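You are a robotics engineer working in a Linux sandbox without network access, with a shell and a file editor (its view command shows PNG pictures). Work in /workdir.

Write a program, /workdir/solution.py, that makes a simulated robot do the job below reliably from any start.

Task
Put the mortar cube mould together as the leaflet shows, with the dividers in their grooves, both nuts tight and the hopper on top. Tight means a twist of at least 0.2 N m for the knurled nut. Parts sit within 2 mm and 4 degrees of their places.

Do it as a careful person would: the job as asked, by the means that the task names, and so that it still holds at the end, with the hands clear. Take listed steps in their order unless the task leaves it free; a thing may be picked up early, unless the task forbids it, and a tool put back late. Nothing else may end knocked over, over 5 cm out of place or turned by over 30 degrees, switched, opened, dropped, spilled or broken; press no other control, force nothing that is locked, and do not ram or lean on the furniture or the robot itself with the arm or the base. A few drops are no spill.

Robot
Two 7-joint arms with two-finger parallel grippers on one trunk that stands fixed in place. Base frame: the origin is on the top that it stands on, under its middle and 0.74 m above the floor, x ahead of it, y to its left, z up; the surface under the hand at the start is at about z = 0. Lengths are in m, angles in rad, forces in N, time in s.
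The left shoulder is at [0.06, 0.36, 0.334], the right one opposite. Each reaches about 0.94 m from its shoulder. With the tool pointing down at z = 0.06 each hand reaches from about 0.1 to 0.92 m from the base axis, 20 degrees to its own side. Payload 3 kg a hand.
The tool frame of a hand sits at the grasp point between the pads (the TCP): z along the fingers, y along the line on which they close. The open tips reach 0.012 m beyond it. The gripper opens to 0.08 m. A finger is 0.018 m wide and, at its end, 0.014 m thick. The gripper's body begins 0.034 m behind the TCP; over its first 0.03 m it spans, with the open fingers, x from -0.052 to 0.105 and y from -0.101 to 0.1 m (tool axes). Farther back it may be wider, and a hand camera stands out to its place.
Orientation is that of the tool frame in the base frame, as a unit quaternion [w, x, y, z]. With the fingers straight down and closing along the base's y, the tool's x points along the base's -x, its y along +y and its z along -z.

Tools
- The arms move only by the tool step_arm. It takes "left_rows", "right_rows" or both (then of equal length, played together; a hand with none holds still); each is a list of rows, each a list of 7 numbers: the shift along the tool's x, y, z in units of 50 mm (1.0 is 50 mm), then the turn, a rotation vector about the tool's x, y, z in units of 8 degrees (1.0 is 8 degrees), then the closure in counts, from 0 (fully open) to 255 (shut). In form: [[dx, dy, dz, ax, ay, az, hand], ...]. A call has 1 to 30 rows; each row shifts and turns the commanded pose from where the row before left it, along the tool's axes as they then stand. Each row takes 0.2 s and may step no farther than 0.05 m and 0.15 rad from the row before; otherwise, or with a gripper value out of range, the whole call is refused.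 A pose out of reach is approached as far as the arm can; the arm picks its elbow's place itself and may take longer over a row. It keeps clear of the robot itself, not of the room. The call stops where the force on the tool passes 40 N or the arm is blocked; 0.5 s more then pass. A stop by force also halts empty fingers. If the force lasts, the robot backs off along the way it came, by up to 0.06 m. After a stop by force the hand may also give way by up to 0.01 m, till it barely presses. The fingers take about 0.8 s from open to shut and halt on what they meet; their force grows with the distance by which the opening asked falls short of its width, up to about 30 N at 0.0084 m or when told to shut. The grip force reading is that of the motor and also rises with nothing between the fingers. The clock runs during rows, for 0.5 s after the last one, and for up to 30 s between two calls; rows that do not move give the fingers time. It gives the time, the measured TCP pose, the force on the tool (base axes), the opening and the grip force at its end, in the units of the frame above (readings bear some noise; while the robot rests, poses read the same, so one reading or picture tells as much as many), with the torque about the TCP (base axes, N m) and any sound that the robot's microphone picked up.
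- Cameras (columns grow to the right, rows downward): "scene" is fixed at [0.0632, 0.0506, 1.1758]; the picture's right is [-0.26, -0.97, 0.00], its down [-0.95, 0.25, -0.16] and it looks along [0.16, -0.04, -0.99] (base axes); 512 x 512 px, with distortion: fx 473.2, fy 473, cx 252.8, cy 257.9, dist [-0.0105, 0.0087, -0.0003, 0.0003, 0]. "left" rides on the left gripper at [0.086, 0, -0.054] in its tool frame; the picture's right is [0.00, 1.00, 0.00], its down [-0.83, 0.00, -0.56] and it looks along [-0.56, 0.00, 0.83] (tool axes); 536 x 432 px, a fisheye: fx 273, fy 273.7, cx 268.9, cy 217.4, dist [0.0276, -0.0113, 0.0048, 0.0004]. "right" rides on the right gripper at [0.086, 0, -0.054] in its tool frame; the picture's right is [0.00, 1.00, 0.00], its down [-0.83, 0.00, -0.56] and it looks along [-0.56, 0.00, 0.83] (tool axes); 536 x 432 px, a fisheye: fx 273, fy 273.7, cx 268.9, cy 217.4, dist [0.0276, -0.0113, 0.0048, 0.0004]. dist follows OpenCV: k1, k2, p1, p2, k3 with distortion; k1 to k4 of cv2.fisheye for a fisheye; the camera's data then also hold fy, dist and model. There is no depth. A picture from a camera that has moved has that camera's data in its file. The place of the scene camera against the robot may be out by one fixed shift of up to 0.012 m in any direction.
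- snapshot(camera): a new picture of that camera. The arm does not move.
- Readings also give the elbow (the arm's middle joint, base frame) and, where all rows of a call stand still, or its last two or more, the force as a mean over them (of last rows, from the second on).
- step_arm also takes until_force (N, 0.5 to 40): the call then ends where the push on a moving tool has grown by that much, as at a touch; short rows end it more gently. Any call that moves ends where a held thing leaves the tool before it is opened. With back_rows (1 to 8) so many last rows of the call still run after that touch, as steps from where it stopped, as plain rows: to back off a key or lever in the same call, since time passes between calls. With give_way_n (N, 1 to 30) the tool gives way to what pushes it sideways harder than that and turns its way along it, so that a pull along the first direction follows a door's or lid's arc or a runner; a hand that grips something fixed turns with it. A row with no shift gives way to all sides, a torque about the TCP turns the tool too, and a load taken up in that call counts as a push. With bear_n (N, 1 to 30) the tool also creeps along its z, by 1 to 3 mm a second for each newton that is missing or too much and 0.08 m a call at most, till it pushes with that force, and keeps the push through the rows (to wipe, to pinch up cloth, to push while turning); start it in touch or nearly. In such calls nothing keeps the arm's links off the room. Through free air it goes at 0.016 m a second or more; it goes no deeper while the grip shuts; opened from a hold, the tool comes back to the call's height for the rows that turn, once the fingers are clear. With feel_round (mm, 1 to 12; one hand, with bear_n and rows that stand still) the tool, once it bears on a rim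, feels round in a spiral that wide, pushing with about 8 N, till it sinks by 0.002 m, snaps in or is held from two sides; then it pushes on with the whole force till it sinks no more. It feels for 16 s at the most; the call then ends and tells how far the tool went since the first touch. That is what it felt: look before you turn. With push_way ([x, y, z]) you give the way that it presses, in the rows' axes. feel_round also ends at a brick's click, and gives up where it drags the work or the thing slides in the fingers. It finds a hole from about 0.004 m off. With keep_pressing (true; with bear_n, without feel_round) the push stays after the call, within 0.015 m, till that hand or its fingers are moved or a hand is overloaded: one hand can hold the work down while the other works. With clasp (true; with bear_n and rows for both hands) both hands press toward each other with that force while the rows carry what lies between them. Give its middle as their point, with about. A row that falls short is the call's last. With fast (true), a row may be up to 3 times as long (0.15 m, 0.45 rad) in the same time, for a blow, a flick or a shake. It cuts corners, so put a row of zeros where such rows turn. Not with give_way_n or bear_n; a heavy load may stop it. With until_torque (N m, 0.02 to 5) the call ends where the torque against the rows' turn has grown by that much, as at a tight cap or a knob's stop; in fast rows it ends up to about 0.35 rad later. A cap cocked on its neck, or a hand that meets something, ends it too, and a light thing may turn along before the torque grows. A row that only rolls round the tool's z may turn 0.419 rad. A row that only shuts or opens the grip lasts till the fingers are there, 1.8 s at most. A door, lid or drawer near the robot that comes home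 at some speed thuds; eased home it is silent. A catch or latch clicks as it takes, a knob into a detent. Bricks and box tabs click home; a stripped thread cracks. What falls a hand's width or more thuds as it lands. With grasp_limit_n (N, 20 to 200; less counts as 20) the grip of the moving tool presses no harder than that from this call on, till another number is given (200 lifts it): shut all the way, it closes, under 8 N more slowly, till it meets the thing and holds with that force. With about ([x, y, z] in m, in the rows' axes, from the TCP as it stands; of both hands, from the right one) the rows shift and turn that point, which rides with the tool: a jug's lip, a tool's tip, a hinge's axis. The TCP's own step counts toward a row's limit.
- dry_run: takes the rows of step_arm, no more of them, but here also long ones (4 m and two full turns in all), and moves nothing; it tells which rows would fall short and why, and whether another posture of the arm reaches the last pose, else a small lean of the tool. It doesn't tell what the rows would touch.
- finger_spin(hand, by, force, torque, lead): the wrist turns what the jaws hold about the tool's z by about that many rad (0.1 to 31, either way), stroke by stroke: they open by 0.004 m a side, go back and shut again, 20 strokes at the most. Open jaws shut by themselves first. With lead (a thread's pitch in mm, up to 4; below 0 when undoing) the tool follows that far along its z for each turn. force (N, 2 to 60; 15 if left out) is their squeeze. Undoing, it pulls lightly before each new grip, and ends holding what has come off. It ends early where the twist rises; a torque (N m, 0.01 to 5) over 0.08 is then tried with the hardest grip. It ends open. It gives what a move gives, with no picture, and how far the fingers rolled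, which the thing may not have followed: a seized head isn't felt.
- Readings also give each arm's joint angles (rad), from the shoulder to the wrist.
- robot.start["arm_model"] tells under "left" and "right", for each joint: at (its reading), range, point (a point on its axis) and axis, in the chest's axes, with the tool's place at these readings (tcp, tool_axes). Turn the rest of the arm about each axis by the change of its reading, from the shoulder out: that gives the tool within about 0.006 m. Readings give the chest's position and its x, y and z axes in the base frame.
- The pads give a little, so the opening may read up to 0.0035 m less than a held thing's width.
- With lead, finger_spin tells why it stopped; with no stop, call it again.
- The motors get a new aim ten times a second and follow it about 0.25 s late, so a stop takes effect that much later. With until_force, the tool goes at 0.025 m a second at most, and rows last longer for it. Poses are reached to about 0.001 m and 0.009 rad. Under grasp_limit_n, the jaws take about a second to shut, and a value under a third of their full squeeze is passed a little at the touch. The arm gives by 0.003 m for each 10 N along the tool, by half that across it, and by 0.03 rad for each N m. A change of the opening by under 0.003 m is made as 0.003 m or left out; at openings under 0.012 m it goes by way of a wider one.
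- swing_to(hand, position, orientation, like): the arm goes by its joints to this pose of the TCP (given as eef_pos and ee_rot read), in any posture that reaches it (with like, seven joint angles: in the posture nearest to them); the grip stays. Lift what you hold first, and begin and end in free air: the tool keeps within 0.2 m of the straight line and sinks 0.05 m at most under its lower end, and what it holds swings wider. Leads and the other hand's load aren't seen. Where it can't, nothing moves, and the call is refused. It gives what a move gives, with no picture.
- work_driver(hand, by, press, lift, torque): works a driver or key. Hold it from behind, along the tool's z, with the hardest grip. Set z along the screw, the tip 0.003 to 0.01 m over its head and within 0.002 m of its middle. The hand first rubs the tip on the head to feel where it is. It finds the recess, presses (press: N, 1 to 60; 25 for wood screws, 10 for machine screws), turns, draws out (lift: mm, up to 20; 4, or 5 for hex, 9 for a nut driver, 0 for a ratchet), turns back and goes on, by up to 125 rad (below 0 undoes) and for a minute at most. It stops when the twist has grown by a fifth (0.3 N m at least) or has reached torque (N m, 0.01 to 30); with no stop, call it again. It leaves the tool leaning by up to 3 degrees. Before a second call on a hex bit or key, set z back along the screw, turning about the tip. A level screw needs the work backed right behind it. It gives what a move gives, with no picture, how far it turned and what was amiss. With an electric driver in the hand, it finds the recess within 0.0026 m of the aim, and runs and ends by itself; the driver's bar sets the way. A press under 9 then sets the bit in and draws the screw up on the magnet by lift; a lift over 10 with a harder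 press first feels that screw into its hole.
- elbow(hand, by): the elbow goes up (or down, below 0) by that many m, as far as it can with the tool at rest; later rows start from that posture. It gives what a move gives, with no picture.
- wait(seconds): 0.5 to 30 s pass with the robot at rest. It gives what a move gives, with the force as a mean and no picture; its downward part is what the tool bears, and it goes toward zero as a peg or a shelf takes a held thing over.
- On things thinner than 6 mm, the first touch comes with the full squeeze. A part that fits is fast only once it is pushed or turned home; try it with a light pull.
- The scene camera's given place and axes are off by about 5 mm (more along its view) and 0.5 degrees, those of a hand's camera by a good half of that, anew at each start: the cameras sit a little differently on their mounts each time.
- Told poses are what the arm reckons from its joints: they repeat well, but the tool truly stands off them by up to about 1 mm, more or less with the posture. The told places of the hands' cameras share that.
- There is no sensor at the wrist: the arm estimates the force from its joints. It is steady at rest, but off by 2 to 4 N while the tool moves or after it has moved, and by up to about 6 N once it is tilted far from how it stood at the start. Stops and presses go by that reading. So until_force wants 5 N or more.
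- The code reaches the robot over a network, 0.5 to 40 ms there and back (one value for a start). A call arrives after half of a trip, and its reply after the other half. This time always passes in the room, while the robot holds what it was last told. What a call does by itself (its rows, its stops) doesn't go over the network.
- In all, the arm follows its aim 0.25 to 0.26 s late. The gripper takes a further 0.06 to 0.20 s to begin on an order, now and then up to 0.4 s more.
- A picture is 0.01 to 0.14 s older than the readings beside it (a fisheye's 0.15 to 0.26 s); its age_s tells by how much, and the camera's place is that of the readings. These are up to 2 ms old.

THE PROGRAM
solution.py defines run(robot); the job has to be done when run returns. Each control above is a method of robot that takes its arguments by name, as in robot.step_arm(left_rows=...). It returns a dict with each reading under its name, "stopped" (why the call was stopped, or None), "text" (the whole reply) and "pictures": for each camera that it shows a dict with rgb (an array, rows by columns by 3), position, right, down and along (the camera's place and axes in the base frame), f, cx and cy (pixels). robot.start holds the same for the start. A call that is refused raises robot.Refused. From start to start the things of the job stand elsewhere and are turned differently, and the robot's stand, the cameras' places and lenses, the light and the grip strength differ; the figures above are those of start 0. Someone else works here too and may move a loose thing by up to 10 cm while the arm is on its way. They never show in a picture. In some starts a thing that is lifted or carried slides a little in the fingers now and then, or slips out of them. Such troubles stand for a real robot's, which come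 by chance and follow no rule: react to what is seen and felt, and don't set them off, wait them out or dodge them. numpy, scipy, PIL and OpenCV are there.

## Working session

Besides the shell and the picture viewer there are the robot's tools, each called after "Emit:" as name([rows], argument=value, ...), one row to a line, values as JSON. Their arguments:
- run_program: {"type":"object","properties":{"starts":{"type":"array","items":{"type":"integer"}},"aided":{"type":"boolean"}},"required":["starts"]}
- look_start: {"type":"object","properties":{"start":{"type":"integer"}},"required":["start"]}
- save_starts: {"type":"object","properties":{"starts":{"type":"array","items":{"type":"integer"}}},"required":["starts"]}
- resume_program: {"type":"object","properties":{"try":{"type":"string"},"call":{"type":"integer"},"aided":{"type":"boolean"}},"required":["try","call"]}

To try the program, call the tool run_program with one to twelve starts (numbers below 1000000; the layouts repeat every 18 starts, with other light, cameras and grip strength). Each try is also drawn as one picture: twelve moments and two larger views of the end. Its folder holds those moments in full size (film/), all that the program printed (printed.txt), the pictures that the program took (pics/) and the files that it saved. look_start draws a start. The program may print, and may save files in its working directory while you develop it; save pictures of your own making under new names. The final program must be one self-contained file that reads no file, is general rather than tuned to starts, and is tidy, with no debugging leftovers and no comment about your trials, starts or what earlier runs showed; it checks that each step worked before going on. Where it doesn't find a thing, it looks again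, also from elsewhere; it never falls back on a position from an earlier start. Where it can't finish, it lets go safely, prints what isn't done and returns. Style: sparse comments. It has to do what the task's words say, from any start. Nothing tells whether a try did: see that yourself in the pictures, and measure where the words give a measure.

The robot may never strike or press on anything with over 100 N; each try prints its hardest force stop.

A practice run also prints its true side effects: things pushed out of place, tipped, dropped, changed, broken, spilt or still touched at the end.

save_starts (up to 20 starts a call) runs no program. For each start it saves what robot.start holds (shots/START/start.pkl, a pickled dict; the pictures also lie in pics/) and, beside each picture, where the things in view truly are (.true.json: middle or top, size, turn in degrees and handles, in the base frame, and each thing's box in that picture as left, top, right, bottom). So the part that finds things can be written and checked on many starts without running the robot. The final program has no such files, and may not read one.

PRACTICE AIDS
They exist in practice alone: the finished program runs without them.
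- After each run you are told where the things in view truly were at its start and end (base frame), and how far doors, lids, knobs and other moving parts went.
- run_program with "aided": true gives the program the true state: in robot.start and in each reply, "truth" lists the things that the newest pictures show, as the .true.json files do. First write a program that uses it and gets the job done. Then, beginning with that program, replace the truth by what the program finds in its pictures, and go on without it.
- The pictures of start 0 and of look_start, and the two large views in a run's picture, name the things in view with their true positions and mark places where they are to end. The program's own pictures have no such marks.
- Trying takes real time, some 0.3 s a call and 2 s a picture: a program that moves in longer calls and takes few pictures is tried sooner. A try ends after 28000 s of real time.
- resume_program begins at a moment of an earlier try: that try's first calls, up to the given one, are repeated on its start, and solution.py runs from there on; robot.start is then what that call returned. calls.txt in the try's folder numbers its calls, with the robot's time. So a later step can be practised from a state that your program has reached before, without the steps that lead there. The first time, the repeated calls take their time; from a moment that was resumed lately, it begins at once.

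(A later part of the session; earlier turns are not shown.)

```bash
cd /workdir && cat src/g_job.py
```

```text
# ---------------------------------------------------------------- the job

STATIONS = [[(0.28, 0.60, 34), (0.42, 0.42, 10), (0.45, 0.10, 10), (0.26, 0.12, 34)],
            [(0.22, 0.64, 20), (0.40, 0.58, 20), (0.38, 0.27, 25), (0.36, 0.02, 25), (0.22, 0.10, 20)]]
IN_VIEW = np.array([2 * MM, 2 * MM, 1 * MM, 0.25 * DEG, 0.25 * DEG, 0.7 * DEG])
IN_SEAT = np.array([2 * MM, 2 * MM, 1 * MM, 1 * DEG, 1 * DEG, 1 * DEG])
CAMERA_PLACE, CAMERA_WAY = np.array([0.086, 0, -0.054]), np.array([-0.56, 0, 0.83])
PROBES = ((0, 0), (0, 0), (1.2, 0), (-1.2, 0), (0, 0.8), (0, -0.8), (2.4, 0), (-2.4, 0))
IN_PLAY = np.array([0.3 * MM, 0.3 * MM, 0, 0, 0, 0.15 * DEG])


class Job:
    def __init__(self, robot):
        readings = dict(robot.start)
        self.arms = [Arm(robot, readings, hand) for hand in HANDS]
        self.arms[0].other, self.arms[1].other = self.arms[::-1]
        self.things = []
        self.floor = 0.27
        self.busy, self.goal = self.arms[0], np.eye(4)

    def all(self, kind):
        return [t for t in self.things if t.kind == kind]

    @property
    def base(self):
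        return self.all("base")[0]

    def room(self, arm, without=None, parked=True):
        return Room(arm, [t for t in self.things if t is not without], self.floor, PARK if parked else None)

    def park(self, arm):
        if np.abs(arm.q - PARK).max() > 0.12:
            arm.travel(PARK, self.room(arm, parked=False))

    def go(self, arm, q):
        self.park(arm.other)
        arm.travel(q, self.room(arm, parked=False))

    def bring(self, arm, tool):
        """Takes the hand to a pose in free air, if it can get there."""
        room = self.room(arm)
        q = room.posture([tool], arm.load, arm.q)[1]
        if q is None or room.hand_gap(tool[None], arm.opening)[0] < 0.01:
            return False
        try:
            self.go(arm, q)
        except Blocked:
            return False
        return True

    # ------------------------------------------------------------ looking round

    def survey(self):
        for arm in self.arms:
            arm.move(raised(arm.aim, max(0.0, 0.36 - arm.aim[2, 3])))
        self.things, views = [], {arm: [] for arm in self.arms}
        for stations in STATIONS:
            if not (self.all("base") and self.all("leaflet")) or len(self.wanting()) > 2:
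                self.count(self.overview(stations, views))
        if not (self.all("base") and self.all("leaflet")):
            raise Trouble("the base and the leaflet were not both found")
        self.floor = 0.0
        for arm in self.arms[::-1]:
            views[arm] += self.spin_views(arm)
        for arm in self.arms:
            rough_trim(views[arm], [t for t in self.things if t.kind not in ("leaflet", "rack", "hopper")],
                       self.all("leaflet")[0])
        self.things = []
        self.count(sum(views.values(), []))
        for stations in STATIONS[::-1]:
            if self.wanting():
                self.count(self.overview(stations, views))
        if self.wanting():
            raise Trouble("not found: " + ", ".join(self.wanting()))
        every = sum(views.values(), [])
        for arm in self.arms:
            copies = [Thing(t.kind, t.pose) for t in self.things]
            fit(views[arm], [(t, ON_BENCH) for t in copies if t.kind != "leaflet"], copies, TRIM, (2, 1.5, 1, 1))
        for thing in self.things:
            lay_on(steepest(every, thing, 3), thing, self.things, 2 * MM, 2 * DEG)
        self.sort_walls(every)

    def overview(self, stations, views):
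        """Adds pictures from high over the bench to each arm's views, and returns the new ones."""
        fresh = []
        for arm in self.arms:
            side = np.sign(arm.chain.shoulder[1])
            for x, y, pitch in stations:
                if self.bring(arm, flat(x, side * y, 0.34) @ DOWN @ pitched(pitch * DEG)):
                    fresh.append(arm.look())
                    views[arm].append(fresh[-1])
            if not views[arm]:
                raise Trouble(f"the {arm.hand} arm cannot look over the bench")
            arm.bench[:] = bench_colour(views[arm][:len(stations)])
        return fresh

    def wanting(self):
        return [kind for kind, number in KIT.items() if len(self.all(kind)) < number]

    def count(self, views):
        for kind in self.wanting():
            self.things += spot(kind, views, BENCH, self.things, KIT[kind] - len(self.all(kind)))

    def spin_views(self, arm):
        """Pictures from beside the base with only the last joint turned, which show how the camera is mounted."""
        base, room = self.base.pose, self.room(arm)
        out = base[:3, 1] * np.sign(base[:2, 1] @ (arm.chain.shoulder[:2] / 3 - base[:2, 3]))
        for centre in (base[:3, 3] + 0.13 * out, base[:3, 3] + 0.08 * out, base[:3, 3], (0.3, 0, 0)):
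            q = room.posture([flat(*centre[:2], 0.19) @ DOWN], near=arm.q)[1]
            if q is None:
                continue
            postures = np.c_[np.tile(q[:6], (13, 1)), np.linspace(-3.1, 1.55, 13)]
            if min(room.arm_gap(postures).min(), room.hand_gap(arm.chain.tools(postures), OPEN).min()) > 0.01:
                views = []
                for q in postures[::4] if arm.q[6] < -0.8 else postures[::-4]:
                    self.go(arm, q)
                    views.append(arm.look())
                return views
        return []

    def sort_walls(self, views):
        walls = self.all("wall")
        grooves = [tell_wall(steepest(views, wall, 3), wall) for wall in walls]
        middle = np.argmax([g.min() / max(g.max(), 1) for g in grooves])
        for k, wall in enumerate(walls):
            wall.kind = "middle wall" if k == middle else "side wall"
            wall.shape = SHAPES[wall.kind]
            wall.pose = wall.pose if grooves[k][0] > grooves[k][1] else wall.pose @ HALF_TURN

    def make_room(self, origin):
        """Slides the base a little if it stands so near the robot that the hands could not work on it."""
        for _ in range(4):
            plan = None if workable(self) else shove_plan(self, self.base, origin)
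            if plan is None:
                return
            self.shove(plan)

    def find_label(self):
        """Turns the base's frame so that the label is on its -y face."""
        faces = sorted((self.base.pose, self.base.pose @ HALF_TURN), key=lambda T: -T[:2, 1] @ T[:2, 3])
        arms = sorted(self.arms, key=lambda arm: np.linalg.norm(arm.chain.shoulder[:2] - self.base.xy))
        for face, (pitch, y), turn, arm in itertools.product(faces, ((-20, -0.09), (0, -0.07)), (90, 120, 60), arms):
            if self.bring(arm, face @ flat(0, y, 0.12, turn * DEG) @ DOWN @ pitched(pitch * DEG)):
                view = arm.look()
                self.confirm(view, self.base)
                face = self.base.pose if face[:2, 0] @ self.base.pose[:2, 0] > 0 else self.base.pose @ HALF_TURN
                contrast = label_contrast(view, face, [t for t in self.things if t is not self.base])
                if contrast is not None:
                    self.base.pose = face if contrast > 1.45 else face @ HALF_TURN
                    return

    # ------------------------------------------------------------ finding again

    def glances(self, point, distance=0.27):
        """Pictures of a point, first from above and then from all round, by whichever hand gets there."""
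        eyes = []
        while True:
            options = []
            for arm, yaw, pitch in itertools.product(self.arms, ROUND, (34, 10, -8)):
                tool = flat(0, 0, 0, yaw * DEG) @ DOWN @ pitched(pitch * DEG)
                eye = point - distance * tool[:3, :3] @ CAMERA_WAY
                tool[:3, 3] = eye - tool[:3, :3] @ CAMERA_PLACE
                stale = sum(np.exp(-np.linalg.norm(eye - old) / 0.1) for old in eyes)
                options.append((8 * stale + (34 - pitch) / 40 + 3 * bool(arm.held) + (arm is not self.busy)
                                + abs(wrap(yaw_of(tool) - yaw_of(arm.pose))) / 3
                                + 8 * max(0, np.linalg.norm(tool[:2, 3] - arm.chain.shoulder[:2]) - 0.65), arm, tool))
            arm = next((arm for cost, arm, tool in sorted(options, key=lambda o: o[0]) if cost < 12 and self.bring(arm, tool)), None)
            if arm is None:
                return
            view = arm.look()
            eyes.append(view.eye)
            yield view

    def hunt(self, thing):
        """Finds a thing that was moved or has fallen: round its last place, then ever farther off."""
        spots = [np.array((x, y)) for x in (0.16, 0.44) for y in np.arange(-0.56, 0.6, 0.28)]
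        for centre in [thing.xy.copy()] + sorted(spots, key=lambda xy: np.linalg.norm(xy - thing.xy)):
            views = list(itertools.islice(self.glances(np.r_[centre, 0.02]), 5))
            if len(views) < 2:
                continue
            for other in self.things:
                if other.kind != "leaflet" and not other.hand and other.seat is None:
                    share, length = support(views, other, self.things)
                    other.lost |= share < 0.3 and length > 300 and np.linalg.norm(other.xy - centre) < 0.15
            for other in self.things:
                if other.lost:
                    self.find_again(views, other, centre)
            if not thing.lost:
                return
        raise Lost(f"the {thing.kind} was not found again")

    def find_again(self, views, thing, centre):
        riders = [t for t in self.things if t.seat is not None and thing is self.base]
        known = [t for t in self.things if not t.lost and t not in riders]
        pose, share = Hunt(views, self.mould() if riders else thing, known, centre).best()
        if share < 0.5:
            return
        if thing.kind in FLAT_KINDS:
            pose = levelled(min((pose, pose @ HALF_TURN), key=lambda T: apart(T, thing.pose)[1]), 0)
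        if apart(pose, thing.pose)[0] < 2.5 * MM:
            thing.need *= 0.7
        thing.pose, thing.lost = pose, False
        if thing is self.base:
            self.move_mould(pose)
        elif thing.kind in PARTS:
            thing.seat = self.seat_of(thing)
            thing.astray = thing.seat is None

    def seat_of(self, thing):
        """The seat in which a part is found to sit, if any; a nut may stand proud of it."""
        there = inv(self.base.pose) @ thing.pose
        for place, twin in itertools.product([s for kind, seats in STEPS for s in seats if kind == thing.kind],
                                             PARTS[thing.kind].twins):
            distance, angle = apart(there, place @ twin)
            proud = there[2, 3] - place[2, 3]
            if thing.kind != "nut" and distance < 2.2 * MM and angle < 7 * DEG:
                return place @ twin
            if thing.kind == "nut" and apart(there, raised(place, proud))[0] < 2.5 * MM and abs(proud) < 0.008:
                return raised(place, max(proud, 0))
        return None

    def recover(self, trouble):
        for arm in self.arms:
            arm.back_out()
        if not isinstance(trouble, (Slid, Missing)):
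            self.busy.mishaps.append(self.goal)
        for thing in self.things:
            if thing.lost:
                self.hunt(thing)

    # ------------------------------------------------------------ taking

    def confirm(self, view, thing):
        """Makes sure that a thing still lies where it did, as far as the view shows it, and refines its place."""
        trials = [Thing(thing.kind, thing.pose) for _ in range(2)]
        others = [t for t in self.things if t is not thing]
        if support([view], thing, others)[1] < 60:
            return
        fit([view], [(trials[0], ON_BENCH * (1, 1, 1, 1, 1, thing.kind != "nut"))], others)
        lay_on([view], trials[1], others, 4 * MM, 3 * DEG)
        poses = [trial.pose for trial in trials]
        for trial in trials:
            fit([view], [(trial, IN_VIEW / 2)], others, widths=(1.5,))
        shares = [support([view], trial, others)[0] for trial in trials]
        if max(shares) < thing.need:
            raise Missing(thing)
        thing.pose = poses[np.argmax(shares)]

    def feel(self, view, plan):
        thing = plan.thing
        if feel(view, thing, self.things) < 0.3:
            thing.astray = True
            raise Slid(f"the {thing.kind} has shifted in the fingers")
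        change = six(thing.pose @ plan.grasp.held)
        if np.linalg.norm(change[:3]) > 4 * MM or abs(change[4]) > 3 * DEG:
            raise Slid(f"the {thing.kind} has slid in the fingers")

    def start(self, arm, reach):
        self.busy, self.goal = arm, reach.tool
        self.go(arm, reach.q)
        arm.way_out = [shifted(reach.tool, step) for step in reach.way]

    def take(self, plan):
        arm, thing, grasp, pick = plan.arm, plan.thing, plan.grasp, plan.pick
        self.busy, self.goal = arm, max(pick, plan.put, key=lambda reach: reach.cost).tool
        if not Route(self.room(arm, thing), (pick.q, plan.put.q), grasp.width, (thing.kind, inv(grasp.held))).find():
            raise Trouble(f"no free way for the {thing.kind}")
        self.start(arm, pick)
        arm.grip(pick.opening)
        for steps in (pick.way[-2::-1], [(0, 0, 0)]):
            self.confirm(arm.look(), thing)
            arm.approach(*[shifted(thing.pose @ grasp.pose, step) for step in steps])
        self.confirm(arm.look(), thing)
        miss = six(inv(arm.pose) @ thing.pose @ grasp.pose)
        arm.grip(0)
        if not max(grasp.width - 3.5 * MM, 1.5 * MM) < arm.opening < grasp.width + 3 * MM:
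            arm.grip(pick.opening)
            arm.mishaps.append(pick.tool)
            raise Missing(thing, "was missed by the fingers")
        arm.hold(thing, nudge(miss * (1, 0, 1, 0, 1, 0)) @ inv(grasp.held))
        thing.astray = False
        feel(arm.look(), thing, self.things)
        arm.move(*[shifted(arm.aim, step) for step in pick.way])
        arm.way_out = []

    def set_down(self, plan):
        arm, thing = plan.arm, plan.thing
        self.start(arm, plan.put)
        for height in (0.02, -0.004):
            feel(arm.look(), thing, self.things)
            touched = arm.move(raised(plan.place @ inv(thing.pose), height), step=0.01, until_force=9)
            if touched:
                break
        place = shifted(plan.place, (arm.pose @ thing.pose - plan.place)[:3, 3])
        self.let_go(plan, righted(thing.kind, grounded(thing.kind, settled(thing.kind, place))))
        thing.astray = True
        self.confirm(arm.look(), thing)

    def shove(self, plan):
        arm, thing, reach = plan.arm, plan.thing, plan.pick
        tool = inv(thing.pose) @ reach.tool
        self.start(arm, reach)
        self.confirm(arm.look(), thing)
        before = thing.pose
        arm.grip(reach.opening)
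        arm.approach(*arm.way_out[-2::-1], before @ tool)
        end = shifted(arm.aim, reach.shift)
        arm.move(end, step=0.004)
        arm.move(shifted(arm.aim, -min(0.004 + apart(end, arm.pose)[0], 0.015) * unit(reach.shift)), step=0.004)
        arm.aim = arm.pose
        arm.back_out()
        arm.grip(OPEN / 2)
        thing.pose, thing.lost = plan.place, True
        self.hunt(thing)
        if apart(before, thing.pose)[0] < 0.004:
            raise Trouble(f"the {thing.kind} does not slide")

    def let_go(self, plan, pose):
        plan.arm.release(pose)
        plan.arm.grip(plan.put.opening)
        plan.arm.back_out()

    # ------------------------------------------------------------ putting in

    def mould(self):
        shape = Shape()
        for thing in self.things:
            if thing is self.base or thing.seat is not None:
                shape.join(thing.shape, inv(self.base.pose) @ thing.pose)
        return Thing("base", self.base.pose, shape)

    def move_mould(self, pose):
        self.base.pose = pose
        for thing in self.things:
            if thing.seat is not None:
                thing.pose = pose @ thing.seat

    def sight(self, view, kind, place):
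        """Where a view shows a seat to be."""
        mould = self.mould()
        loose = [t for t in self.things if t is not self.base and t.seat is None]
        fit([view], [(mould, IN_VIEW)], loose, widths=(4, 2.5, 1.5, 1))
        if support([view], mould, loose)[0] < 0.8 * self.base.need:
            raise Missing(self.base)
        self.move_mould(levelled(mould.pose, 0))
        if kind != "divider":
            return mould.pose @ place
        shift = mould.pose @ inv(self.base.pose)
        copies = {t: Thing(t.kind, shift @ t.pose) for t in self.things if t is self.base or t.seat is not None}
        ends = []
        for wall, copy in copies.items():
            if "wall" in wall.kind and wall.seat[1, 3] * place[1, 3] >= 0:
                copy.pose = mould.pose @ wall.seat
                fit([view], [(copy, IN_PLAY)], loose + list(copies.values()), widths=(1.5, 1))
                end = (place[0, 3], place[1, 3] + np.sign(wall.seat[1, 3] - place[1, 3]) * 23 * MM, place[2, 3])
                ends.append(apply(inv(place) @ inv(mould.pose) @ copy.pose @ inv(wall.seat), end))
        (x0, y0, _), (x1, y1, _) = ends
        return mould.pose @ place @ flat((x0 + x1) / 2, (y0 + y1) / 2, 0, np.arctan((y1 - y0) / (x1 - x0)))

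    def line_up(self, plan):
        """The tool pose that would seat the held thing."""
        view = plan.arm.look()
        self.feel(view, plan)
        return self.sight(view, plan.thing.kind, plan.seat) @ inv(plan.thing.pose)

    def put_in(self, plan):
        arm, thing, mouth = plan.arm, plan.thing, PARTS[plan.thing.kind].mouth
        proud = NUT_PROUD * (thing.kind == "nut")
        self.start(arm, plan.put)
        for height in (0.01, 0.003):
            arm.approach(raised(self.line_up(plan), mouth + height))
        for x, y in PROBES:
            home = self.line_up(plan)
            home = shifted(home, levelled(home, 0)[:3, :2] @ (x * MM, y * MM))
            arm.move(raised(home, mouth - 0.004), step=0.002, until_force=7)
            if arm.pose[2, 3] - home[2, 3] < mouth - 0.002:
                arm.move(*[raised(home, proud + z * MM) for z in (3, 1.7, 0.4, -0.9, -2.2)], step=0.005, until_force=12)
            if arm.pose[2, 3] - home[2, 3] < min(proud + 3.5 * MM, (proud + mouth) / 2):
                break
            arm.move(raised(home, mouth + 0.003))
        else:
            thing.astray = True
            raise Trouble(f"the {thing.kind} does not go in")
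        thing.seat = raised(plan.seat, proud)
        self.let_go(plan, self.base.pose @ thing.seat)
        self.check_seat(arm.look(), thing)

    def check_seat(self, view, thing):
        self.sight(view, None, thing.seat)
        seen = Thing(thing.kind, thing.pose)
        others = [t for t in self.things if t is not thing]
        fit([view], [(seen, IN_SEAT)], others, widths=(4, 2.5, 1.5, 1))
        distance, angle = apart(thing.pose, seen.pose)
        if distance > 2 * MM or angle > 3 * DEG or support([view], seen, others)[0] < thing.need:
            raise Missing(thing, "does not seem to sit right")

    # ------------------------------------------------------------ tightening

    def level(self, view, nut):
        """Finds how high a nut stands on its stud."""
        self.sight(view, None, nut.seat)
        search([view], nut, self.things, grid(None, None, (4 * MM, 0.2 * MM), None, None, None), 16)
        fit([view], [(nut, np.array([0, 0, MM, 0, 0, 0]))], self.things, widths=(1.5, 1))
        nut.seat = inv(self.base.pose) @ nut.pose
        return nut.seat[2, 3]

    def tighten(self, nut):
        options = []
        for arm, grasp in itertools.product(self.arms, PARTS["nut"].grasps):
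            if grasp.cost < min([o[0] for o in options], default=np.inf):
                room = self.room(arm, nut)
                reach = Reach(room, "nut", raised(nut.pose, 0.001)).put(grasp, 0.045)
                if np.isfinite(reach.cost):
                    sweep = Sweep(room, reach.tool, arm.chain.follow(reach.q, reach.tool)[0][0])
                    far = np.abs(reach.q - arm.q).max()
                    options.append((grasp.cost + reach.cost + 8 / (sweep.stroke + 0.01) - 2 + far / 4, arm, grasp, reach))
        cost, arm, grasp, reach = min(options, key=lambda o: o[0], default=(np.inf,) * 4)
        if cost > 40:
            raise Trouble("no way to turn the nut")
        self.start(arm, reach)
        arm.grip(ROUND_NUT)
        self.level(arm.look(), nut)
        arm.approach(self.round_nut(nut, grasp))
        twists = []
        for _ in range(12):
            left = self.level(arm.look(), nut) - NUT_SEAT
            sweep = Sweep(self.room(arm, nut), frame(self.round_nut(nut, grasp)[:3, 3], arm.aim[:3, :3]), arm.q)
            if sweep.stroke < 0.6:
                raise Trouble("no room to turn the nut")
            twists.append(self.stroke(arm, nut, sweep.middle, 0.6, 4) if left < 1.5 * MM else 0)
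            if twists[-1] > TIGHT + TWIST_DOUBT or sum(twist > TIGHT for twist in twists) >= 4:
                self.stroke(arm, nut, sweep.middle, min(sweep.stroke, 1.2))
                nut.tight = True
                return arm.back_out()
            by = np.clip(left / PITCH + 0.2, 0.3, 2.4) * 2 * np.pi
            strokes = int(np.ceil(by / sweep.stroke))
            for _ in range(strokes):
                self.stroke(arm, nut, sweep.middle, by / strokes)
        raise Trouble("the nut does not get tight")

    @staticmethod
    def round_nut(nut, grasp):
        """The tool pose for turning a nut, with the fingertips well above the clamp bar."""
        return raised(nut.pose, max(MM, 3.5 * MM + NUT_SEAT - nut.seat[2, 3])) @ grasp.pose

    def stroke(self, arm, nut, middle, by, steps=1):
        """Grips the nut, turns it on and lets go; returns the most twist that it bore after one of the steps."""
        tool, now = spun(middle, by / 2), wrap(yaw_of(arm.aim) - yaw_of(middle))
        arm.way_out = [raised(tool, 0.045)]
        arm.approach(*[spun(middle, angle) for angle in np.linspace(now, by / 2, 3)], tool)
        arm.grip(0)
        if abs(arm.opening - PARTS["nut"].grasps[0].width) > 3 * MM:
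            arm.grip(ROUND_NUT)
            raise Missing(nut, "is not on its stud")
        tool, twists = frame((*arm.pose[:2, 3], tool[2, 3]), tool[:3, :3]), []
        for angles in np.linspace(0, by, 2 * steps + 1)[1:].reshape(-1, 2):
            stopped = arm.move(*[spun(raised(tool, -a * PITCH / 5), -a) for a in angles], until_torque=0.9)
            twists.append(arm.torque[2])
            if stopped:
                break
        arm.grip(ROUND_NUT)
        return max(twists) - arm.torque[2]

    # ------------------------------------------------------------ the leaflet's steps

    def vacant(self, seats):
        taken = [t.seat[:3, 3] for t in self.things if t.seat is not None]
        return [s for s in seats if all(np.linalg.norm(s[:3, 3] - p) > 0.009 for p in taken)]

    def advance(self):
        """Does the next piece of work, if there is any left, and returns its plan."""
        for nut in self.all("nut"):
            if nut.seat is not None and not nut.tight:
                self.tighten(nut)
        for kind, seats in STEPS:
            if self.vacant(seats):
                plan = Planner(self, kind, self.vacant(seats)).best()
                if plan is None:
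                    raise Trouble(f"no way to move the {kind}")
                if plan.pick and plan.put:
                    self.take(plan)
                (self.shove if plan.put is None else self.set_down if plan.seat is None else self.put_in)(plan)
                return plan
        return None

    def assemble(self):
        detours = 0
        for plan in iter(self.advance, None):
            detours = detours + 1 if plan.seat is None else 0
            if detours > 6:
                raise Trouble(f"the {plan.thing.kind} cannot be brought to its place")

    def persist(self, work, tries=8):
        """Takes up the work again after each setback, as long as that gets the mould any farther."""
        trouble, setbacks = None, []
        while True:
            try:
                if trouble:
                    self.recover(trouble)
                return work()
            except Trouble as error:
                trouble = error
                setbacks.append(sum(t.seat is not None for t in self.things))
                if isinstance(trouble, Lost) or setbacks.count(setbacks[-1]) >= tries:
                    raise

    def withdraw(self):
        """Puts down what is held and takes both hands clear."""
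        for arm in self.arms:
            arm.back_out()
            if arm.held:
                plan = Planner(self, arm.held.kind, []).onward(arm.held, False)
                if plan:
                    self.set_down(plan)
                else:
                    arm.way_out = [arm.aim]
                    arm.move(raised(arm.aim, -arm.aim[2, 3]), until_force=8)
                    arm.release(arm.pose @ arm.held.pose)
                    arm.grip(arm.opening + 0.012)
                    arm.back_out()
        for arm in self.arms:
            self.park(arm)

    def undone(self):
        left = [f"{kind} to fit" for kind, seats in STEPS for _ in self.vacant(seats)]
        left += ["nut to tighten"] * (2 - sum(nut.tight for nut in self.all("nut")))
        return ", ".join(f"{left.count(item)} x {item}" for item in dict.fromkeys(left))


def run(robot):
    job = Job(robot)
    try:
        job.persist(job.survey, 2)
        for work in (functools.partial(job.make_room, job.base.pose), job.find_label, job.assemble):
            job.persist(work)
        print("The mould is put together.")
    except Trouble as trouble:
        print(f"Stopped: {trouble}. Not done: {job.undone()}.")
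    finally:
        job.things = [t for t in job.things if not t.lost or t.kind in FLAT_KINDS]
        try:
            job.persist(job.withdraw, 3)
        except Trouble as trouble:
            print(f"The hands could not be taken all the way back: {trouble}.")
```

```bash
cd /workdir && cat src/e_robot.py && cat tmp/see.py
```

```text
# ---------------------------------------------------------------- moving an arm

PARK = np.array([-0.6, -0.6, 0, 1.9, 0, 1.84, -0.6])
READY = np.array([0.4, -0.3, 0, 2.3, 0, 1.15, -0.8])
JOINT_WEIGHTS = np.array([1, 1.5, 1, 1.2, 0.6, 0.6, 0.3])
SELF_MARGIN, SWING_MARGIN = 0.023, 0.018
OPEN = 0.08
ROW_UNITS = np.array([0.05] * 3 + [8 * DEG] * 3)


class Trouble(Exception):
    """A step did not work out."""


class Blocked(Trouble):
    """An arm cannot go where it was to go."""


class Lost(Trouble):
    """A thing was looked for everywhere in vain."""


class Slid(Trouble):
    """A held thing no longer lies in the fingers as it was planned."""


class Missing(Trouble):
    """A thing is not where it was."""

    def __init__(self, thing, why="is not where it was"):
        super().__init__(f"the {thing.kind} {why}")
        thing.lost = True


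class Room:
    """What one arm has to keep clear of."""

    def __init__(self, arm, things, floor=0.0, other_q=None):
        self.arm, self.floor = arm, floor
        other = arm.other
        self.other = other.chain.balls(other.q if other_q is None else other_q)
        self.tall, self.all = Obstacles(), Obstacles()
        leaflet = next((t for t in things if t.kind == "leaflet"), None)
        used = np.array([t.xy for t in things if not t.hand] + [arm.pose[:2, 3]])
        borders = [(side * np.pi / 2, max(0.76, (side * used[:, 1]).max() + 0.2)) for side in (1, -1)]
        if leaflet:
            borders.append((yaw_of(leaflet.pose), leaflet.xy @ leaflet.pose[:2, 0] + 0.2))
        else:
            borders += [(a, max(0.68, (used @ (np.cos(a), np.sin(a))).max() + 0.15)) for a in (0.27, -0.27)]
        for group in (self.tall, self.all):
            group.add(MAST, np.eye(4), 0.004)
            for yaw, distance in borders:
                group.add(ROOM_WALL, flat(0, 0, 0, yaw) @ frame((distance, 0, 0)), 0.0)
            if leaflet:
                group.add(LEAFLET_SHEET, leaflet.pose @ pitched(-SHEET_LEAN), 0.007)
                group.add(LEAFLET_STAND, leaflet.pose, 0.007)
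        for one in (arm, other):
            self.all.add(PEDESTAL, flat(*one.chain.shoulder[:2]), 0.003)
        for thing in things:
            if thing.kind != "leaflet" and not thing.hand:
                self.all.add(thing.shape.bounds(), thing.pose, 0.0015)
                if apply(thing.pose, thing.shape.points)[:, 2].max() > 0.1:
                    self.tall.add(thing.shape.extent(), thing.pose, 0.01)

    def hand_gap(self, tools, opening):
        boxes = hand_boxes(opening)
        low = lowest(boxes, tools) - self.floor
        return np.minimum(self.all.to_boxes(boxes, tools), low + 0.03 * (low > 0))

    def load_gap(self, tools, load):
        kind, grip = load
        return self.all.to_boxes(SHAPES[kind].bounds(), tools @ grip)

    def arm_gap(self, q, load=None):
        chain = self.arm.chain
        balls, tools = chain.balls(q), chain.tools(q)
        trunk = np.concatenate([balls[:, LINK <= 3], np.repeat(self.other, len(balls), 0)], 1)
        links = balls[:, (LINK >= 3) & (LINK <= 6)]
        height = (links[..., 2] - links[..., 3]).min(1) - self.floor
        gaps = [self.tall.to_balls(links), height - 0.02,
                ball_gaps(balls[:, (LINK >= 2) & (LINK <= 6)], self.other) - SELF_MARGIN,
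                ball_gaps(links[:, -6:], balls[:, LINK <= 2]) - SELF_MARGIN,
                boxes_to_balls(HAND, tools, trunk) - SELF_MARGIN]
        if height.min() < 0.11:
            gaps[0][height < 0.11] = self.all.to_balls(links[height < 0.11]) - 0.004
        if load:
            gaps.append(boxes_to_balls(SHAPES[load[0]].bounds(), tools @ load[1], trunk))
        return np.min(gaps, 0)

    def swing_gap(self, q, opening, load):
        """The least gap of postures on the way: the hand points downward and stays over all that could be moved."""
        tools = self.arm.chain.tools(q)
        gaps = [self.arm_gap(q, load), self.hand_gap(tools, opening), 0.1 * (-0.2 - tools[:, 2, 2]),
                tools[:, 2, 3] - 0.08, 0.5 * self.arm.chain.slack(q).min(1)]
        if load:
            gaps += [self.load_gap(tools, load), lowest(SHAPES[load[0]].bounds(), tools @ load[1]) - 0.05]
        return np.min(gaps, 0)

    def strain(self, q, load=None):
        """How awkward postures are; infinite where they are not allowed."""
        slack, gap = self.arm.chain.slack(q), self.arm_gap(q, load)
        cost = (8 * (np.maximum(0.3 - slack, 0) ** 2).sum(1) + 0.12 * q[:, 2] ** 2 + 0.25 * q[:, 4] ** 2
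                + 3 * np.maximum(1.0 - q[:, 3], 0) ** 2 + 60 * np.maximum(0.018 - gap, 0))
        return np.where((slack.min(1) > 0.03) & (gap > 0), cost, np.inf)

    def posture(self, path, load=None, near=None):
        """The best posture at the last of the tool poses from which straight moves pass all: (cost, posture)."""
        chain = self.arm.chain
        q = chain.postures(path[0])
        if not len(q):
            return np.inf, None
        cost = self.strain(q, load)
        order = np.argsort(cost)[:np.isfinite(cost).sum()]
        order = np.r_[order[:12:2], order[12::max(1, len(order) // 14)]]
        q, cost = q[order], cost[order]
        for A, B in zip(path, path[1:]):
            d, a = apart(A, B)
            n = int(max(d / 0.035, a / 0.15)) + 1
            for k in range(n):
                if len(q):
                    q, ok = chain.follow(q, between(A, B, (k + 1) / n))
                    cost = np.where(ok, np.maximum(cost, self.strain(q, load)), np.inf)
                    q, cost = q[np.isfinite(cost)], cost[np.isfinite(cost)]
        if not len(q):
            return np.inf, None
        total = cost + (0 if near is None else 0.1 * np.abs(q - near).max(1))
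        return cost[np.argmin(total)], q[np.argmin(total)]


class Route:
    """A way by the joints between two postures, grown as two trees; the room left tapers off toward the ends."""

    def __init__(self, room, ends, opening, load):
        self.room, self.chain, self.opening, self.load = room, room.arm.chain, opening, load
        self.ends = np.array(ends)
        self.spots = self.chain.tools(self.ends)[:, :3, 3]
        self.leeway = np.minimum(room.swing_gap(self.ends, opening, load), 0.004) - 0.003

    def farthest(self, a, b):
        q = np.linspace(a, b, int(np.abs(b - a).max() / 0.04) + 2)
        away = (np.linalg.norm(self.chain.tools(q)[:, None, :3, 3] - self.spots, axis=2)
                + 0.03 * np.abs(q[:, None] - self.ends).max(2))
        need = np.minimum(SWING_MARGIN, (self.leeway + 0.1 * away).min(1))
        for k in range(0, len(q), 20):
            tight = np.flatnonzero(self.room.swing_gap(q[k:k + 20], self.opening, self.load) < need[k:k + 20])
            if len(tight):
                return q[max(k + tight[0] - 2, 0)]
        return b

    def joins(self, a, b):
        return self.farthest(a, b) is b

    def climb(self, q):
        way, T = [q], self.chain.tools(q)[0]
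        for z in np.arange(T[2, 3] + 0.06, 0.33, 0.06):
            higher, ok = self.chain.follow(way[-1], frame((*T[:2, 3], z), T[:3, :3]))
            if not (ok[0] and self.joins(way[-1], higher[0])):
                break
            way.append(higher[0])
        return way

    def grow(self, tree, target):
        """A tree is a list of ways from its root; returns the way that now leads nearest to the target."""
        way = tree[np.argmin(np.linalg.norm((np.array([w[-1] for w in tree]) - target) * JOINT_WEIGHTS, axis=1))]
        end = self.farthest(way[-1], target)
        if end is not target and np.abs(end - way[-1]).max() < 0.05:
            return way
        tree += [way + [(way[-1] + end) / 2], way + [end]]
        return tree[-1]

    def shortened(self, way):
        short, i = [way[0]], 0
        while i < len(way) - 1:
            i = next(j for j in range(len(way) - 1, i, -1) if j == i + 1 or self.joins(way[i], way[j]))
            short.append(way[i])
        return short

    def find(self, seed=0):
        a, b = self.ends
        if self.joins(a, b):
            return [b]
        climbs = self.climb(a), self.climb(b)
        trees = [[way[:k + 1] for k in range(len(way))] for way in climbs]
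        random = np.random.default_rng(seed)
        for k in range(900):
            ends = climbs[0][-1], climbs[1][-1]
            centre = (ends[k % 2], a + random.random() * (b - a), (*READY[:6], (a[6] + b[6]) / 2))[k % 3]
            target = np.clip(centre + random.normal(size=7) * random.random() * 0.8, self.chain.low, self.chain.high)
            first = self.grow(trees[k % 2], target if k else ends[1])
            second = self.grow(trees[1 - k % 2], first[-1])
            if second[-1] is first[-1]:
                way = self.shortened((first + second[-2::-1])[::-1 if k % 2 else 1])
                halves = [q for u, v in zip(way, way[1:]) for q in np.linspace(u, v, 4)[:-1]] + [b]
                better = self.shortened(halves[::-1])[::-1]
                return (better if len(better) <= len(way) else way)[1:]
        return None


class Arm:
    """One arm with its gripper and camera."""

    def __init__(self, robot, readings, hand):
        self.robot, self.readings, self.hand = robot, readings, hand
        self.chain = Chain(robot.start["arm_model"][hand], np.array(robot.start["chest position"]))
        self.other = None
        self.trim, self.bench = np.eye(4), np.full(3, 110.0)
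        self.aim = self.pose
        self.closure = self.counts(self.opening)
        self.held = None
        self.way_out, self.mishaps = [], []

    @property
    def pose(self):
        w, x, y, z = self.readings[self.hand + "_ee_rot"]
        return frame(self.readings[self.hand + "_eef_pos"], Rotation.from_quat([x, y, z, w]).as_matrix())

    @property
    def q(self):
        return np.array(self.readings[self.hand + "_joint angles"])

    @property
    def opening(self):
        return self.readings[self.hand + "_gripper_width"]

    @property
    def torque(self):
        return np.array(self.readings[self.hand + "_torque"])

    @property
    def load(self):
        return self.held and (self.held.kind, self.held.pose)

    def misgiving(self, tool):
        """A cost for tool poses like those at which something went wrong."""
        return 4.0 * sum(d < 0.012 and a < 0.12 for d, a in (apart(tool, T) for T in self.mishaps))

    @staticmethod
    def counts(opening):
        return int(np.clip(round(255 * (1 - opening / OPEN)), 0, 255))

    def call(self, name, **arguments):
        try:
            reply = getattr(self.robot, name)(**arguments)
        except self.robot.Refused as refusal:
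            raise Blocked(f"the {self.hand} arm refused: {refusal}") from None
        if "t" in reply:
            self.readings.update(reply)
            for arm in (self, self.other):
                if arm.held and (arm.opening < 1.2 * MM or arm is self and "left the tool" in str(reply["stopped"])):
                    arm.aim = arm.pose
                    raise Missing(arm.release(arm.pose @ arm.held.pose, astray=True), "slipped out of the fingers")
        return reply

    def hold(self, thing, grip):
        thing.pose, thing.hand, self.held = grip, self, thing

    def release(self, pose, astray=False):
        thing, self.held = self.held, None
        thing.pose, thing.hand, thing.astray = pose, None, astray
        return thing

    def rows(self, targets, step):
        """Rows of three decimals, each of which makes up for the rounding of those before it."""
        rows, now = [], self.aim
        for start, target in zip((self.aim, *targets), targets):
            d, a = apart(start, target)
            only_roll = np.abs(six(inv(start) @ target)[:5] * (1, 1, 0.1, 1, 1)).max() < 1e-4
            n = int(max(d / step, a / (0.39 if only_roll else 0.14))) + 1
            for k in range(n):
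                row = np.round(six(inv(now) @ between(start, target, (k + 1) / n)) / ROW_UNITS, 3)
                rows.append([*row.tolist(), self.closure])
                now = now @ nudge(row * ROW_UNITS)
        return rows

    def move(self, *targets, step=0.03, **options):
        """Goes straight through the tool poses; returns why it did not arrive, or None."""
        rows = self.rows(targets, step)
        for k in range(0, len(rows), 30):
            stopped = self.call("step_arm", **{self.hand + "_rows": rows[k:k + 30]}, **options)["stopped"]
            if stopped:
                self.aim = self.pose
                return stopped
        d, a = apart(self.pose, targets[-1])
        arrived = d < 0.005 and a < 0.04
        self.aim = targets[-1] if arrived else self.pose
        return None if arrived else "it fell short"

    def approach(self, *targets):
        """Goes gently through poses at which nothing should be touched."""
        stopped = self.move(*targets, until_force=10)
        if not stopped and apart(self.pose, self.aim)[0] > 1.5 * MM:
            self.aim = frame(self.pose[:3, 3], self.aim[:3, :3])
            stopped = self.move(targets[-1], until_force=10)
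        if stopped:
            raise Trouble(f"the {self.hand} hand did not get through: {stopped}")

    def back_out(self):
        way = [T for T in self.way_out if T[2, 3] > self.pose[2, 3] - 0.003]
        self.way_out = []
        if way:
            way[0] = frame((*self.aim[:2, 3], way[0][2, 3]), self.aim[:3, :3])
        if way and self.move(*way) and self.pose[2, 3] < way[0][2, 3] - 0.005:
            self.call("elbow", hand=self.hand, by=0.1)
            self.aim = self.pose
            self.move(*way)

    def grip(self, opening):
        if self.counts(opening) != self.closure:
            self.closure = self.counts(opening)
            self.call("step_arm", **{self.hand + "_rows": [[0, 0, 0, 0, 0, 0, self.closure]]})

    def swing(self, q, piece=1.3):
        """Goes by the joints, in pieces that keep the tool close to the path that was checked.

        A piece that is refused is cut up, and a short one is felt along in rows."""
        start = self.q
        n = int(np.abs((q - start) * (1, 1, 1, 1, 1, 1, 0.2)).max() / piece) + 1
        for like in np.linspace(start, q, n + 1)[1:]:
            T = self.chain.tools(like)[0]
            x, y, z, w = Rotation.from_matrix(T[:3, :3]).as_quat().tolist()
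            try:
                stopped = self.call("swing_to", hand=self.hand, position=T[:3, 3].tolist(), orientation=[w, x, y, z],
                                    like=like.tolist())["stopped"]
                self.aim = self.pose if stopped else T
            except Blocked:
                if piece > 0.3:
                    stopped = self.swing(like, 0.3)
                elif np.abs(self.q - like)[:4].max() < 0.6:
                    stopped = self.move(T, until_force=12)
                else:
                    raise
            if stopped:
                raise Trouble(f"the {self.hand} arm was stopped: {stopped}")

    def travel(self, q, room):
        if np.abs(q - self.q).max() < 0.02:
            return
        way = Route(room, (self.q, q), self.opening, self.load).find(len(self.mishaps))
        if way is None:
            raise Blocked(f"no free way for the {self.hand} arm")
        for posture in way:
            self.swing(posture)

    def look(self):
        self.call("wait", seconds=0.5)
        picture = self.call("snapshot", camera=self.hand)["pictures"][self.hand]
        balls = np.r_[self.chain.balls(self.q)[0, LINK <= 4], self.other.chain.balls(self.other.q)[0]]
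        balls[:, 3] += 0.006
        return View(picture, self, balls)
# see.py run scale cols n n n ... : snapshots with the world model laid over
exec(open('/workdir/exp/dev.py').read())
def world(run,n,arms):
    tr,ts=pickle.load(open(f'{run}/w{n:03d}.pkl','rb')); out=[]
    for h in arms: arms[h].trim[:],arms[h].bench[:]=tr[h]
    for k,p,h,s,*_ in ts:
        t=Thing(k,p); t.seat=s; t.hand=h and arms[h]; out.append(t)
    return out
if __name__=='__main__':
    run=glob.glob('/workdir/runs/'+sys.argv[1])[0]; arms=fake_arms(int(run.split('start')[1])); ims=[]
    for n in map(int,sys.argv[4:]):
        things=world(run,n,arms); v=load(f'{run}/s{n:03d}.pkl',arms)
        ims.append(overlay(v,[t for t in things if not t.hand or t.hand.hand==v.hand],float(sys.argv[2])))
    sheet(ims,int(sys.argv[3]))
```

```bash
cd /workdir && cat src/c_view.py | sed -n 1,243p
```

```text
# ---------------------------------------------------------------- pictures and edge fitting

class Thing:
    """A shape at a pose: in the base frame, or in the tool frame of the hand that holds it."""

    def __init__(self, kind, pose, shape=None):
        self.kind, self.pose = kind, pose
        self.shape = shape or SHAPES[kind]
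        self.hand = None
        self.seat = None
        self.astray = self.lost = self.tight = False
        self.need = 0.42

    @property
    def xy(self):
        return self.pose[:2, 3]

    def step(self, v):
        """Shifts it and turns it about its own origin, along the axes in which its pose is given."""
        self.pose = frame(self.pose[:3, 3] + v[:3], rot(v[3:]) @ self.pose[:3, :3])


def finger_boxes(opening, margin=0.0):
    fingers = Shape()
    for s in (1, -1):
        for x, y0, y1, z0, z1 in FINGER:
            inner = opening / MM / 2 + y0 - (margin if y0 else 0)
            fingers.box((-x - margin, x + margin), (s * inner, s * (opening / MM / 2 + y1 + margin)),
                        (z0, z1 + margin))
    return fingers.boxes


def hand_boxes(opening):
    return np.concatenate([finger_boxes(opening), HAND])


class View:
    """A hand camera's picture, its fisheye lens and what of the robot is in the way."""

    def __init__(self, picture, arm, balls):
        self.rgb = np.asarray(picture["rgb"]).astype(np.float32)
        self.smooth = cv2.GaussianBlur(np.sqrt(self.rgb + 8) * 20, (0, 0), 0.6)
        self.focal = np.array([picture["f"], picture.get("fy", picture["f"])])
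        self.centre = np.array([picture["cx"], picture["cy"]])
        self.dist = np.array(picture.get("dist", np.zeros(4)), float)
        u, _, vt = np.linalg.svd(np.array([picture["right"], picture["down"], picture["along"]]).T)
        self.told = frame(picture["position"], u @ vt)
        self.trim, self.bench, self.tool, self.opening = arm.trim, arm.bench, arm.pose, arm.opening
        self.tools = {arm: arm.pose, arm.other: arm.other.pose}
        self.free = self._free_pixels(balls)

    @property
    def pose(self):
        return self.told @ self.trim

    @property
    def eye(self):
        return self.pose[:3, 3]

    def _free_pixels(self, balls):
        h, w = self.rgb.shape[:2]
        free = np.zeros((h, w), np.uint8)
        free[3:-3, 3:-3] = 1
        v, u = np.mgrid[:h, :w]
        free[np.hypot(u - w / 2, v - h / 2) > 0.535 * w] = 0
        sight = apply(inv(self.pose), balls[:, :3])
        for uv, z, d, r in zip(self.project(balls[:, :3]), sight[:, 2], np.linalg.norm(sight, axis=1), balls[:, 3]):
            if z > 0.15 * d and d > r:
                cv2.circle(free, (int(uv[0]), int(uv[1])), int(1.12 * self.focal[0] * np.arcsin(r / d)), 0, -1)
        return free

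    def project(self, P):
        C, k = apply(inv(self.pose), P), self.dist
        r = np.hypot(C[..., 0], C[..., 1]) + 1e-12
        a = np.minimum(np.arctan2(r, C[..., 2]), 1.6)
        b = a * a
        xy = C[..., :2] * (a * (1 + b * (k[0] + b * (k[1] + b * (k[2] + b * k[3])))) / r)[..., None]
        return xy * self.focal + self.centre

    def shows(self, P, uv=None):
        """Which points fall on the picture with no part of the robot before them."""
        uv = self.project(P) if uv is None else uv
        h, w = self.free.shape
        u, v = np.clip(uv[:, 0], 0, w - 1).astype(int), np.clip(uv[:, 1], 0, h - 1).astype(int)
        ok = self.free[v, u] > 0
        if ok.any():
            boxes = np.concatenate([finger_boxes(self.opening, 1.5), PALM])
            ok[ok] = ~hidden_by(boxes, self.tool, self.eye, P[ok], 0)
        return ok

    def sample(self, uv, image=None):
        image = self.smooth if image is None else image
        return cv2.remap(image, uv.astype(np.float32), None, cv2.INTER_CUBIC, borderMode=cv2.BORDER_REPLICATE)

    def place(self, thing):
        return self.tools[thing.hand] @ thing.pose if thing.hand else thing.pose


EDGE_FLOOR = 2.0


class Edges:
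    """The edges of a thing that a view should show, and the picture's steps across them."""

    STEP = 0.5

    def __init__(self, view, thing, others=(), reach=4.0, crowd=2.5):
        self.view, self.thing = view, thing
        T, shape = view.place(thing), thing.shape
        local = shape.outline_from(apply(inv(T), view.eye))
        P = apply(T, local)
        uv = view.project(P)
        keep = np.flatnonzero(view.shows(P, uv))
        for other in [thing] + [o for o in others if o is not thing]:
            if len(keep):
                shrink = 0.25 * MM if other is thing else 0.1 * MM
                keep = keep[~hidden_by(other.shape.boxes, view.place(other), view.eye, P[keep], shrink)]
        along = (view.project(P[keep] + shape.tangents[keep] @ T[:3, :3].T * 1e-4) - uv[keep]) * 1e4
        length = np.linalg.norm(along, axis=1) * shape.spacing * MM
        along = unit(along)
        normal = along[:, ::-1] * (1, -1)
        good = length > 0.25
        if len(keep) > 1 and crowd:
            i, j = cKDTree(uv[keep]).query_pairs(crowd + min(np.median(length), 6) / 2, output_type="ndarray").T
            gap = uv[keep][j] - uv[keep][i]
            ids = shape.edge_ids[keep]
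            across = np.abs((gap * normal[i]).sum(1))
            close = (ids[i] != ids[j]) & (np.abs((along[i] * along[j]).sum(1)) > 0.9) & (across < crowd) & (across > 0.7)
            good[i[close]] = good[j[close]] = False
        self.index = keep[good]
        self.local, self.uv, self.normal = local[self.index], uv[self.index], normal[good]
        self.length = np.minimum(length[good], 4.0)
        self.leeway = np.clip(0.5 * MM * view.focal[0] / np.linalg.norm(P[self.index] - view.eye, axis=1), 1, 2)
        self.offsets = np.arange(-reach - 1, reach + 1.01, self.STEP)
        self.strength = np.zeros((len(self.index), len(self.offsets)))
        if len(self.index):
            across = self.uv[:, None] + self.offsets[None, :, None] * self.normal[:, None]
            colour = sum(view.sample(across + s * along[good][:, None]) for s in (-1.2, 0, 1.2)) / 3
            slope = np.gradient(colour, self.STEP, axis=1)
            grey = slope.mean(2, keepdims=True)
            self.strength = np.sqrt(grey[..., 0] ** 2 + 3 * ((slope - grey) ** 2).mean(2))

    def __len__(self):
        return len(self.index)

    def jacobian(self):
        """Shift of each point across its edge, per step of the thing and of the camera."""
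        view, T = self.view, self.view.place(self.thing)
        P = apply(T, self.local)
        grad = np.stack([((view.project(P + e * 1e-5) - self.uv) * self.normal).sum(1) for e in np.eye(3)], 1) * 1e5
        R = self.thing.pose[:3, :3]
        own, cam = grad @ T[:3, :3] @ R.T, grad @ view.pose[:3, :3]
        return (np.c_[own, np.cross(self.local @ R.T, own)],
                -np.c_[cam, np.cross(apply(inv(view.pose), P), cam)])

    def peaks(self, count=3):
        s = self.strength
        a, b, c = s[:, :-2], s[:, 1:-1], s[:, 2:]
        height = np.where((b > a) & (b >= c) & (b > EDGE_FLOOR), b, 0)
        best = np.argsort(-height, axis=1)[:, :count]
        at = self.offsets[1:-1] + self.STEP * 0.5 * (a - c) / np.minimum(a - 2 * b + c, -1e-6)
        return np.take_along_axis(at, best, 1), np.take_along_axis(height, best, 1)

    def found(self):
        at, height = self.peaks()
        return ((np.abs(at) < self.leeway[:, None]) & (height > 1.3 * EDGE_FLOOR)).any(1)


def support(views, thing, others=()):
    """The share of a thing's edges that the views show in place, and their length in pixels.

    The edges that fix it along each axis on which it may have moved count apart, and the worst share is given."""
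    edges = [e for e in (Edges(view, thing, others, 2.5) for view in views) if len(e)]
    if not edges:
        return 0.0, 0.0
    length, found = np.concatenate([e.length for e in edges]), np.concatenate([e.found() for e in edges])
    pull = unit(np.concatenate([e.jacobian()[0][:, :3] for e in edges]))
    weight = length[:, None] * (pull[:, ::2] if thing.hand else pull @ thing.pose[:3, :3]) ** 2
    return ((found @ weight + 8 * np.average(found, weights=length)) / (weight.sum(0) + 8)).min(), length.sum()


def search(views, thing, others, steps, reach):
    """Moves a thing by the one of the steps (six numbers each) that lays it on most edges."""
    score = np.zeros(len(steps))
    for view in views:
        e = Edges(view, thing, others, reach)
        if not len(e):
            continue
        rows = np.arange(len(e))[::max(1, len(e) // 250)]
        s = e.strength[rows]
        s = s / (s + 6)
        s = s - cv2.blur(s, (13, 1))
        s = cv2.blur(s, (3, 1))
        s[:, [0, -1]] = 0
        at = (steps @ e.jacobian()[0][rows].T - e.offsets[0]) / e.STEP
        at = np.clip(np.rint(at), 0, len(e.offsets) - 1).astype(int)
        score += s[np.arange(len(rows)), at] @ e.length[rows] * len(e) / len(rows)
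    size = np.linalg.norm(steps / (np.abs(steps).max(0) + 1e-9), axis=1)
    thing.step(steps[np.argmax(score * (1 - 0.03 * size ** 2) - 1e-6 * size)])


def grid(*axes):
    """All steps within (range, pitch) on each of six axes; None keeps an axis still."""
    lines = [np.arange(-round(a[0] / a[1]), round(a[0] / a[1]) + 1) * a[1] if a else [0.0] for a in axes]
    return np.stack(np.meshgrid(*lines, indexing="ij"), -1).reshape(-1, 6)


def fit(views, free, others=(), trim_sigma=None, widths=(2.5, 1.5, 1.0)):
    """Lays the edges of things on the pictures' edges; free lists (thing, six standard deviations).

    With trim_sigma, the mount of the views' camera is fitted as well. Returns the covariance."""
    sigma = np.concatenate([s for _, s in free] + [np.zeros(6) if trim_sigma is None else trim_sigma])
    prior = 1 / np.maximum(sigma, 1e-9) ** 2
    scene = list(others) + [t for t, _ in free if t not in others]
    moved = np.zeros(len(sigma))
    H = np.diag(prior)
    for width in widths:
        rows = []
        for view, (k, (thing, _)) in itertools.product(views, enumerate(free)):
            e = Edges(view, thing, scene, 1.5 * width + 1)
            if len(e):
                J = np.zeros((len(e), len(sigma)))
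                J[:, 6 * k:6 * k + 6], J[:, -6:] = e.jacobian()
                rows.append((J, *e.peaks(), e.length / 6))
        if not rows:
            break
        J, at, height, length = (np.concatenate(part) for part in zip(*rows))
        step = np.zeros(len(sigma))
        for scale in width * np.array([1, 1, 0.8, 0.8, 0.6, 0.6, 0.6]):
            miss = at - (J @ step)[:, None]
            weight = height / (height + 6) / (1 + (miss / scale) ** 2) ** 2
            pick = np.arange(len(J)), np.argmax(weight, axis=1)
            w = weight[pick] * length
            H = J.T @ (J * w[:, None]) + np.diag(prior)
            step = np.linalg.solve(H, J.T @ (w * at[pick]) - prior * moved)
        moved += step
        for k, (thing, _) in enumerate(free):
            thing.step(step[6 * k:6 * k + 6])
        if trim_sigma is not None:
            views[0].trim[:] = views[0].trim @ nudge(step[-6:])
    return np.linalg.inv(H)
```

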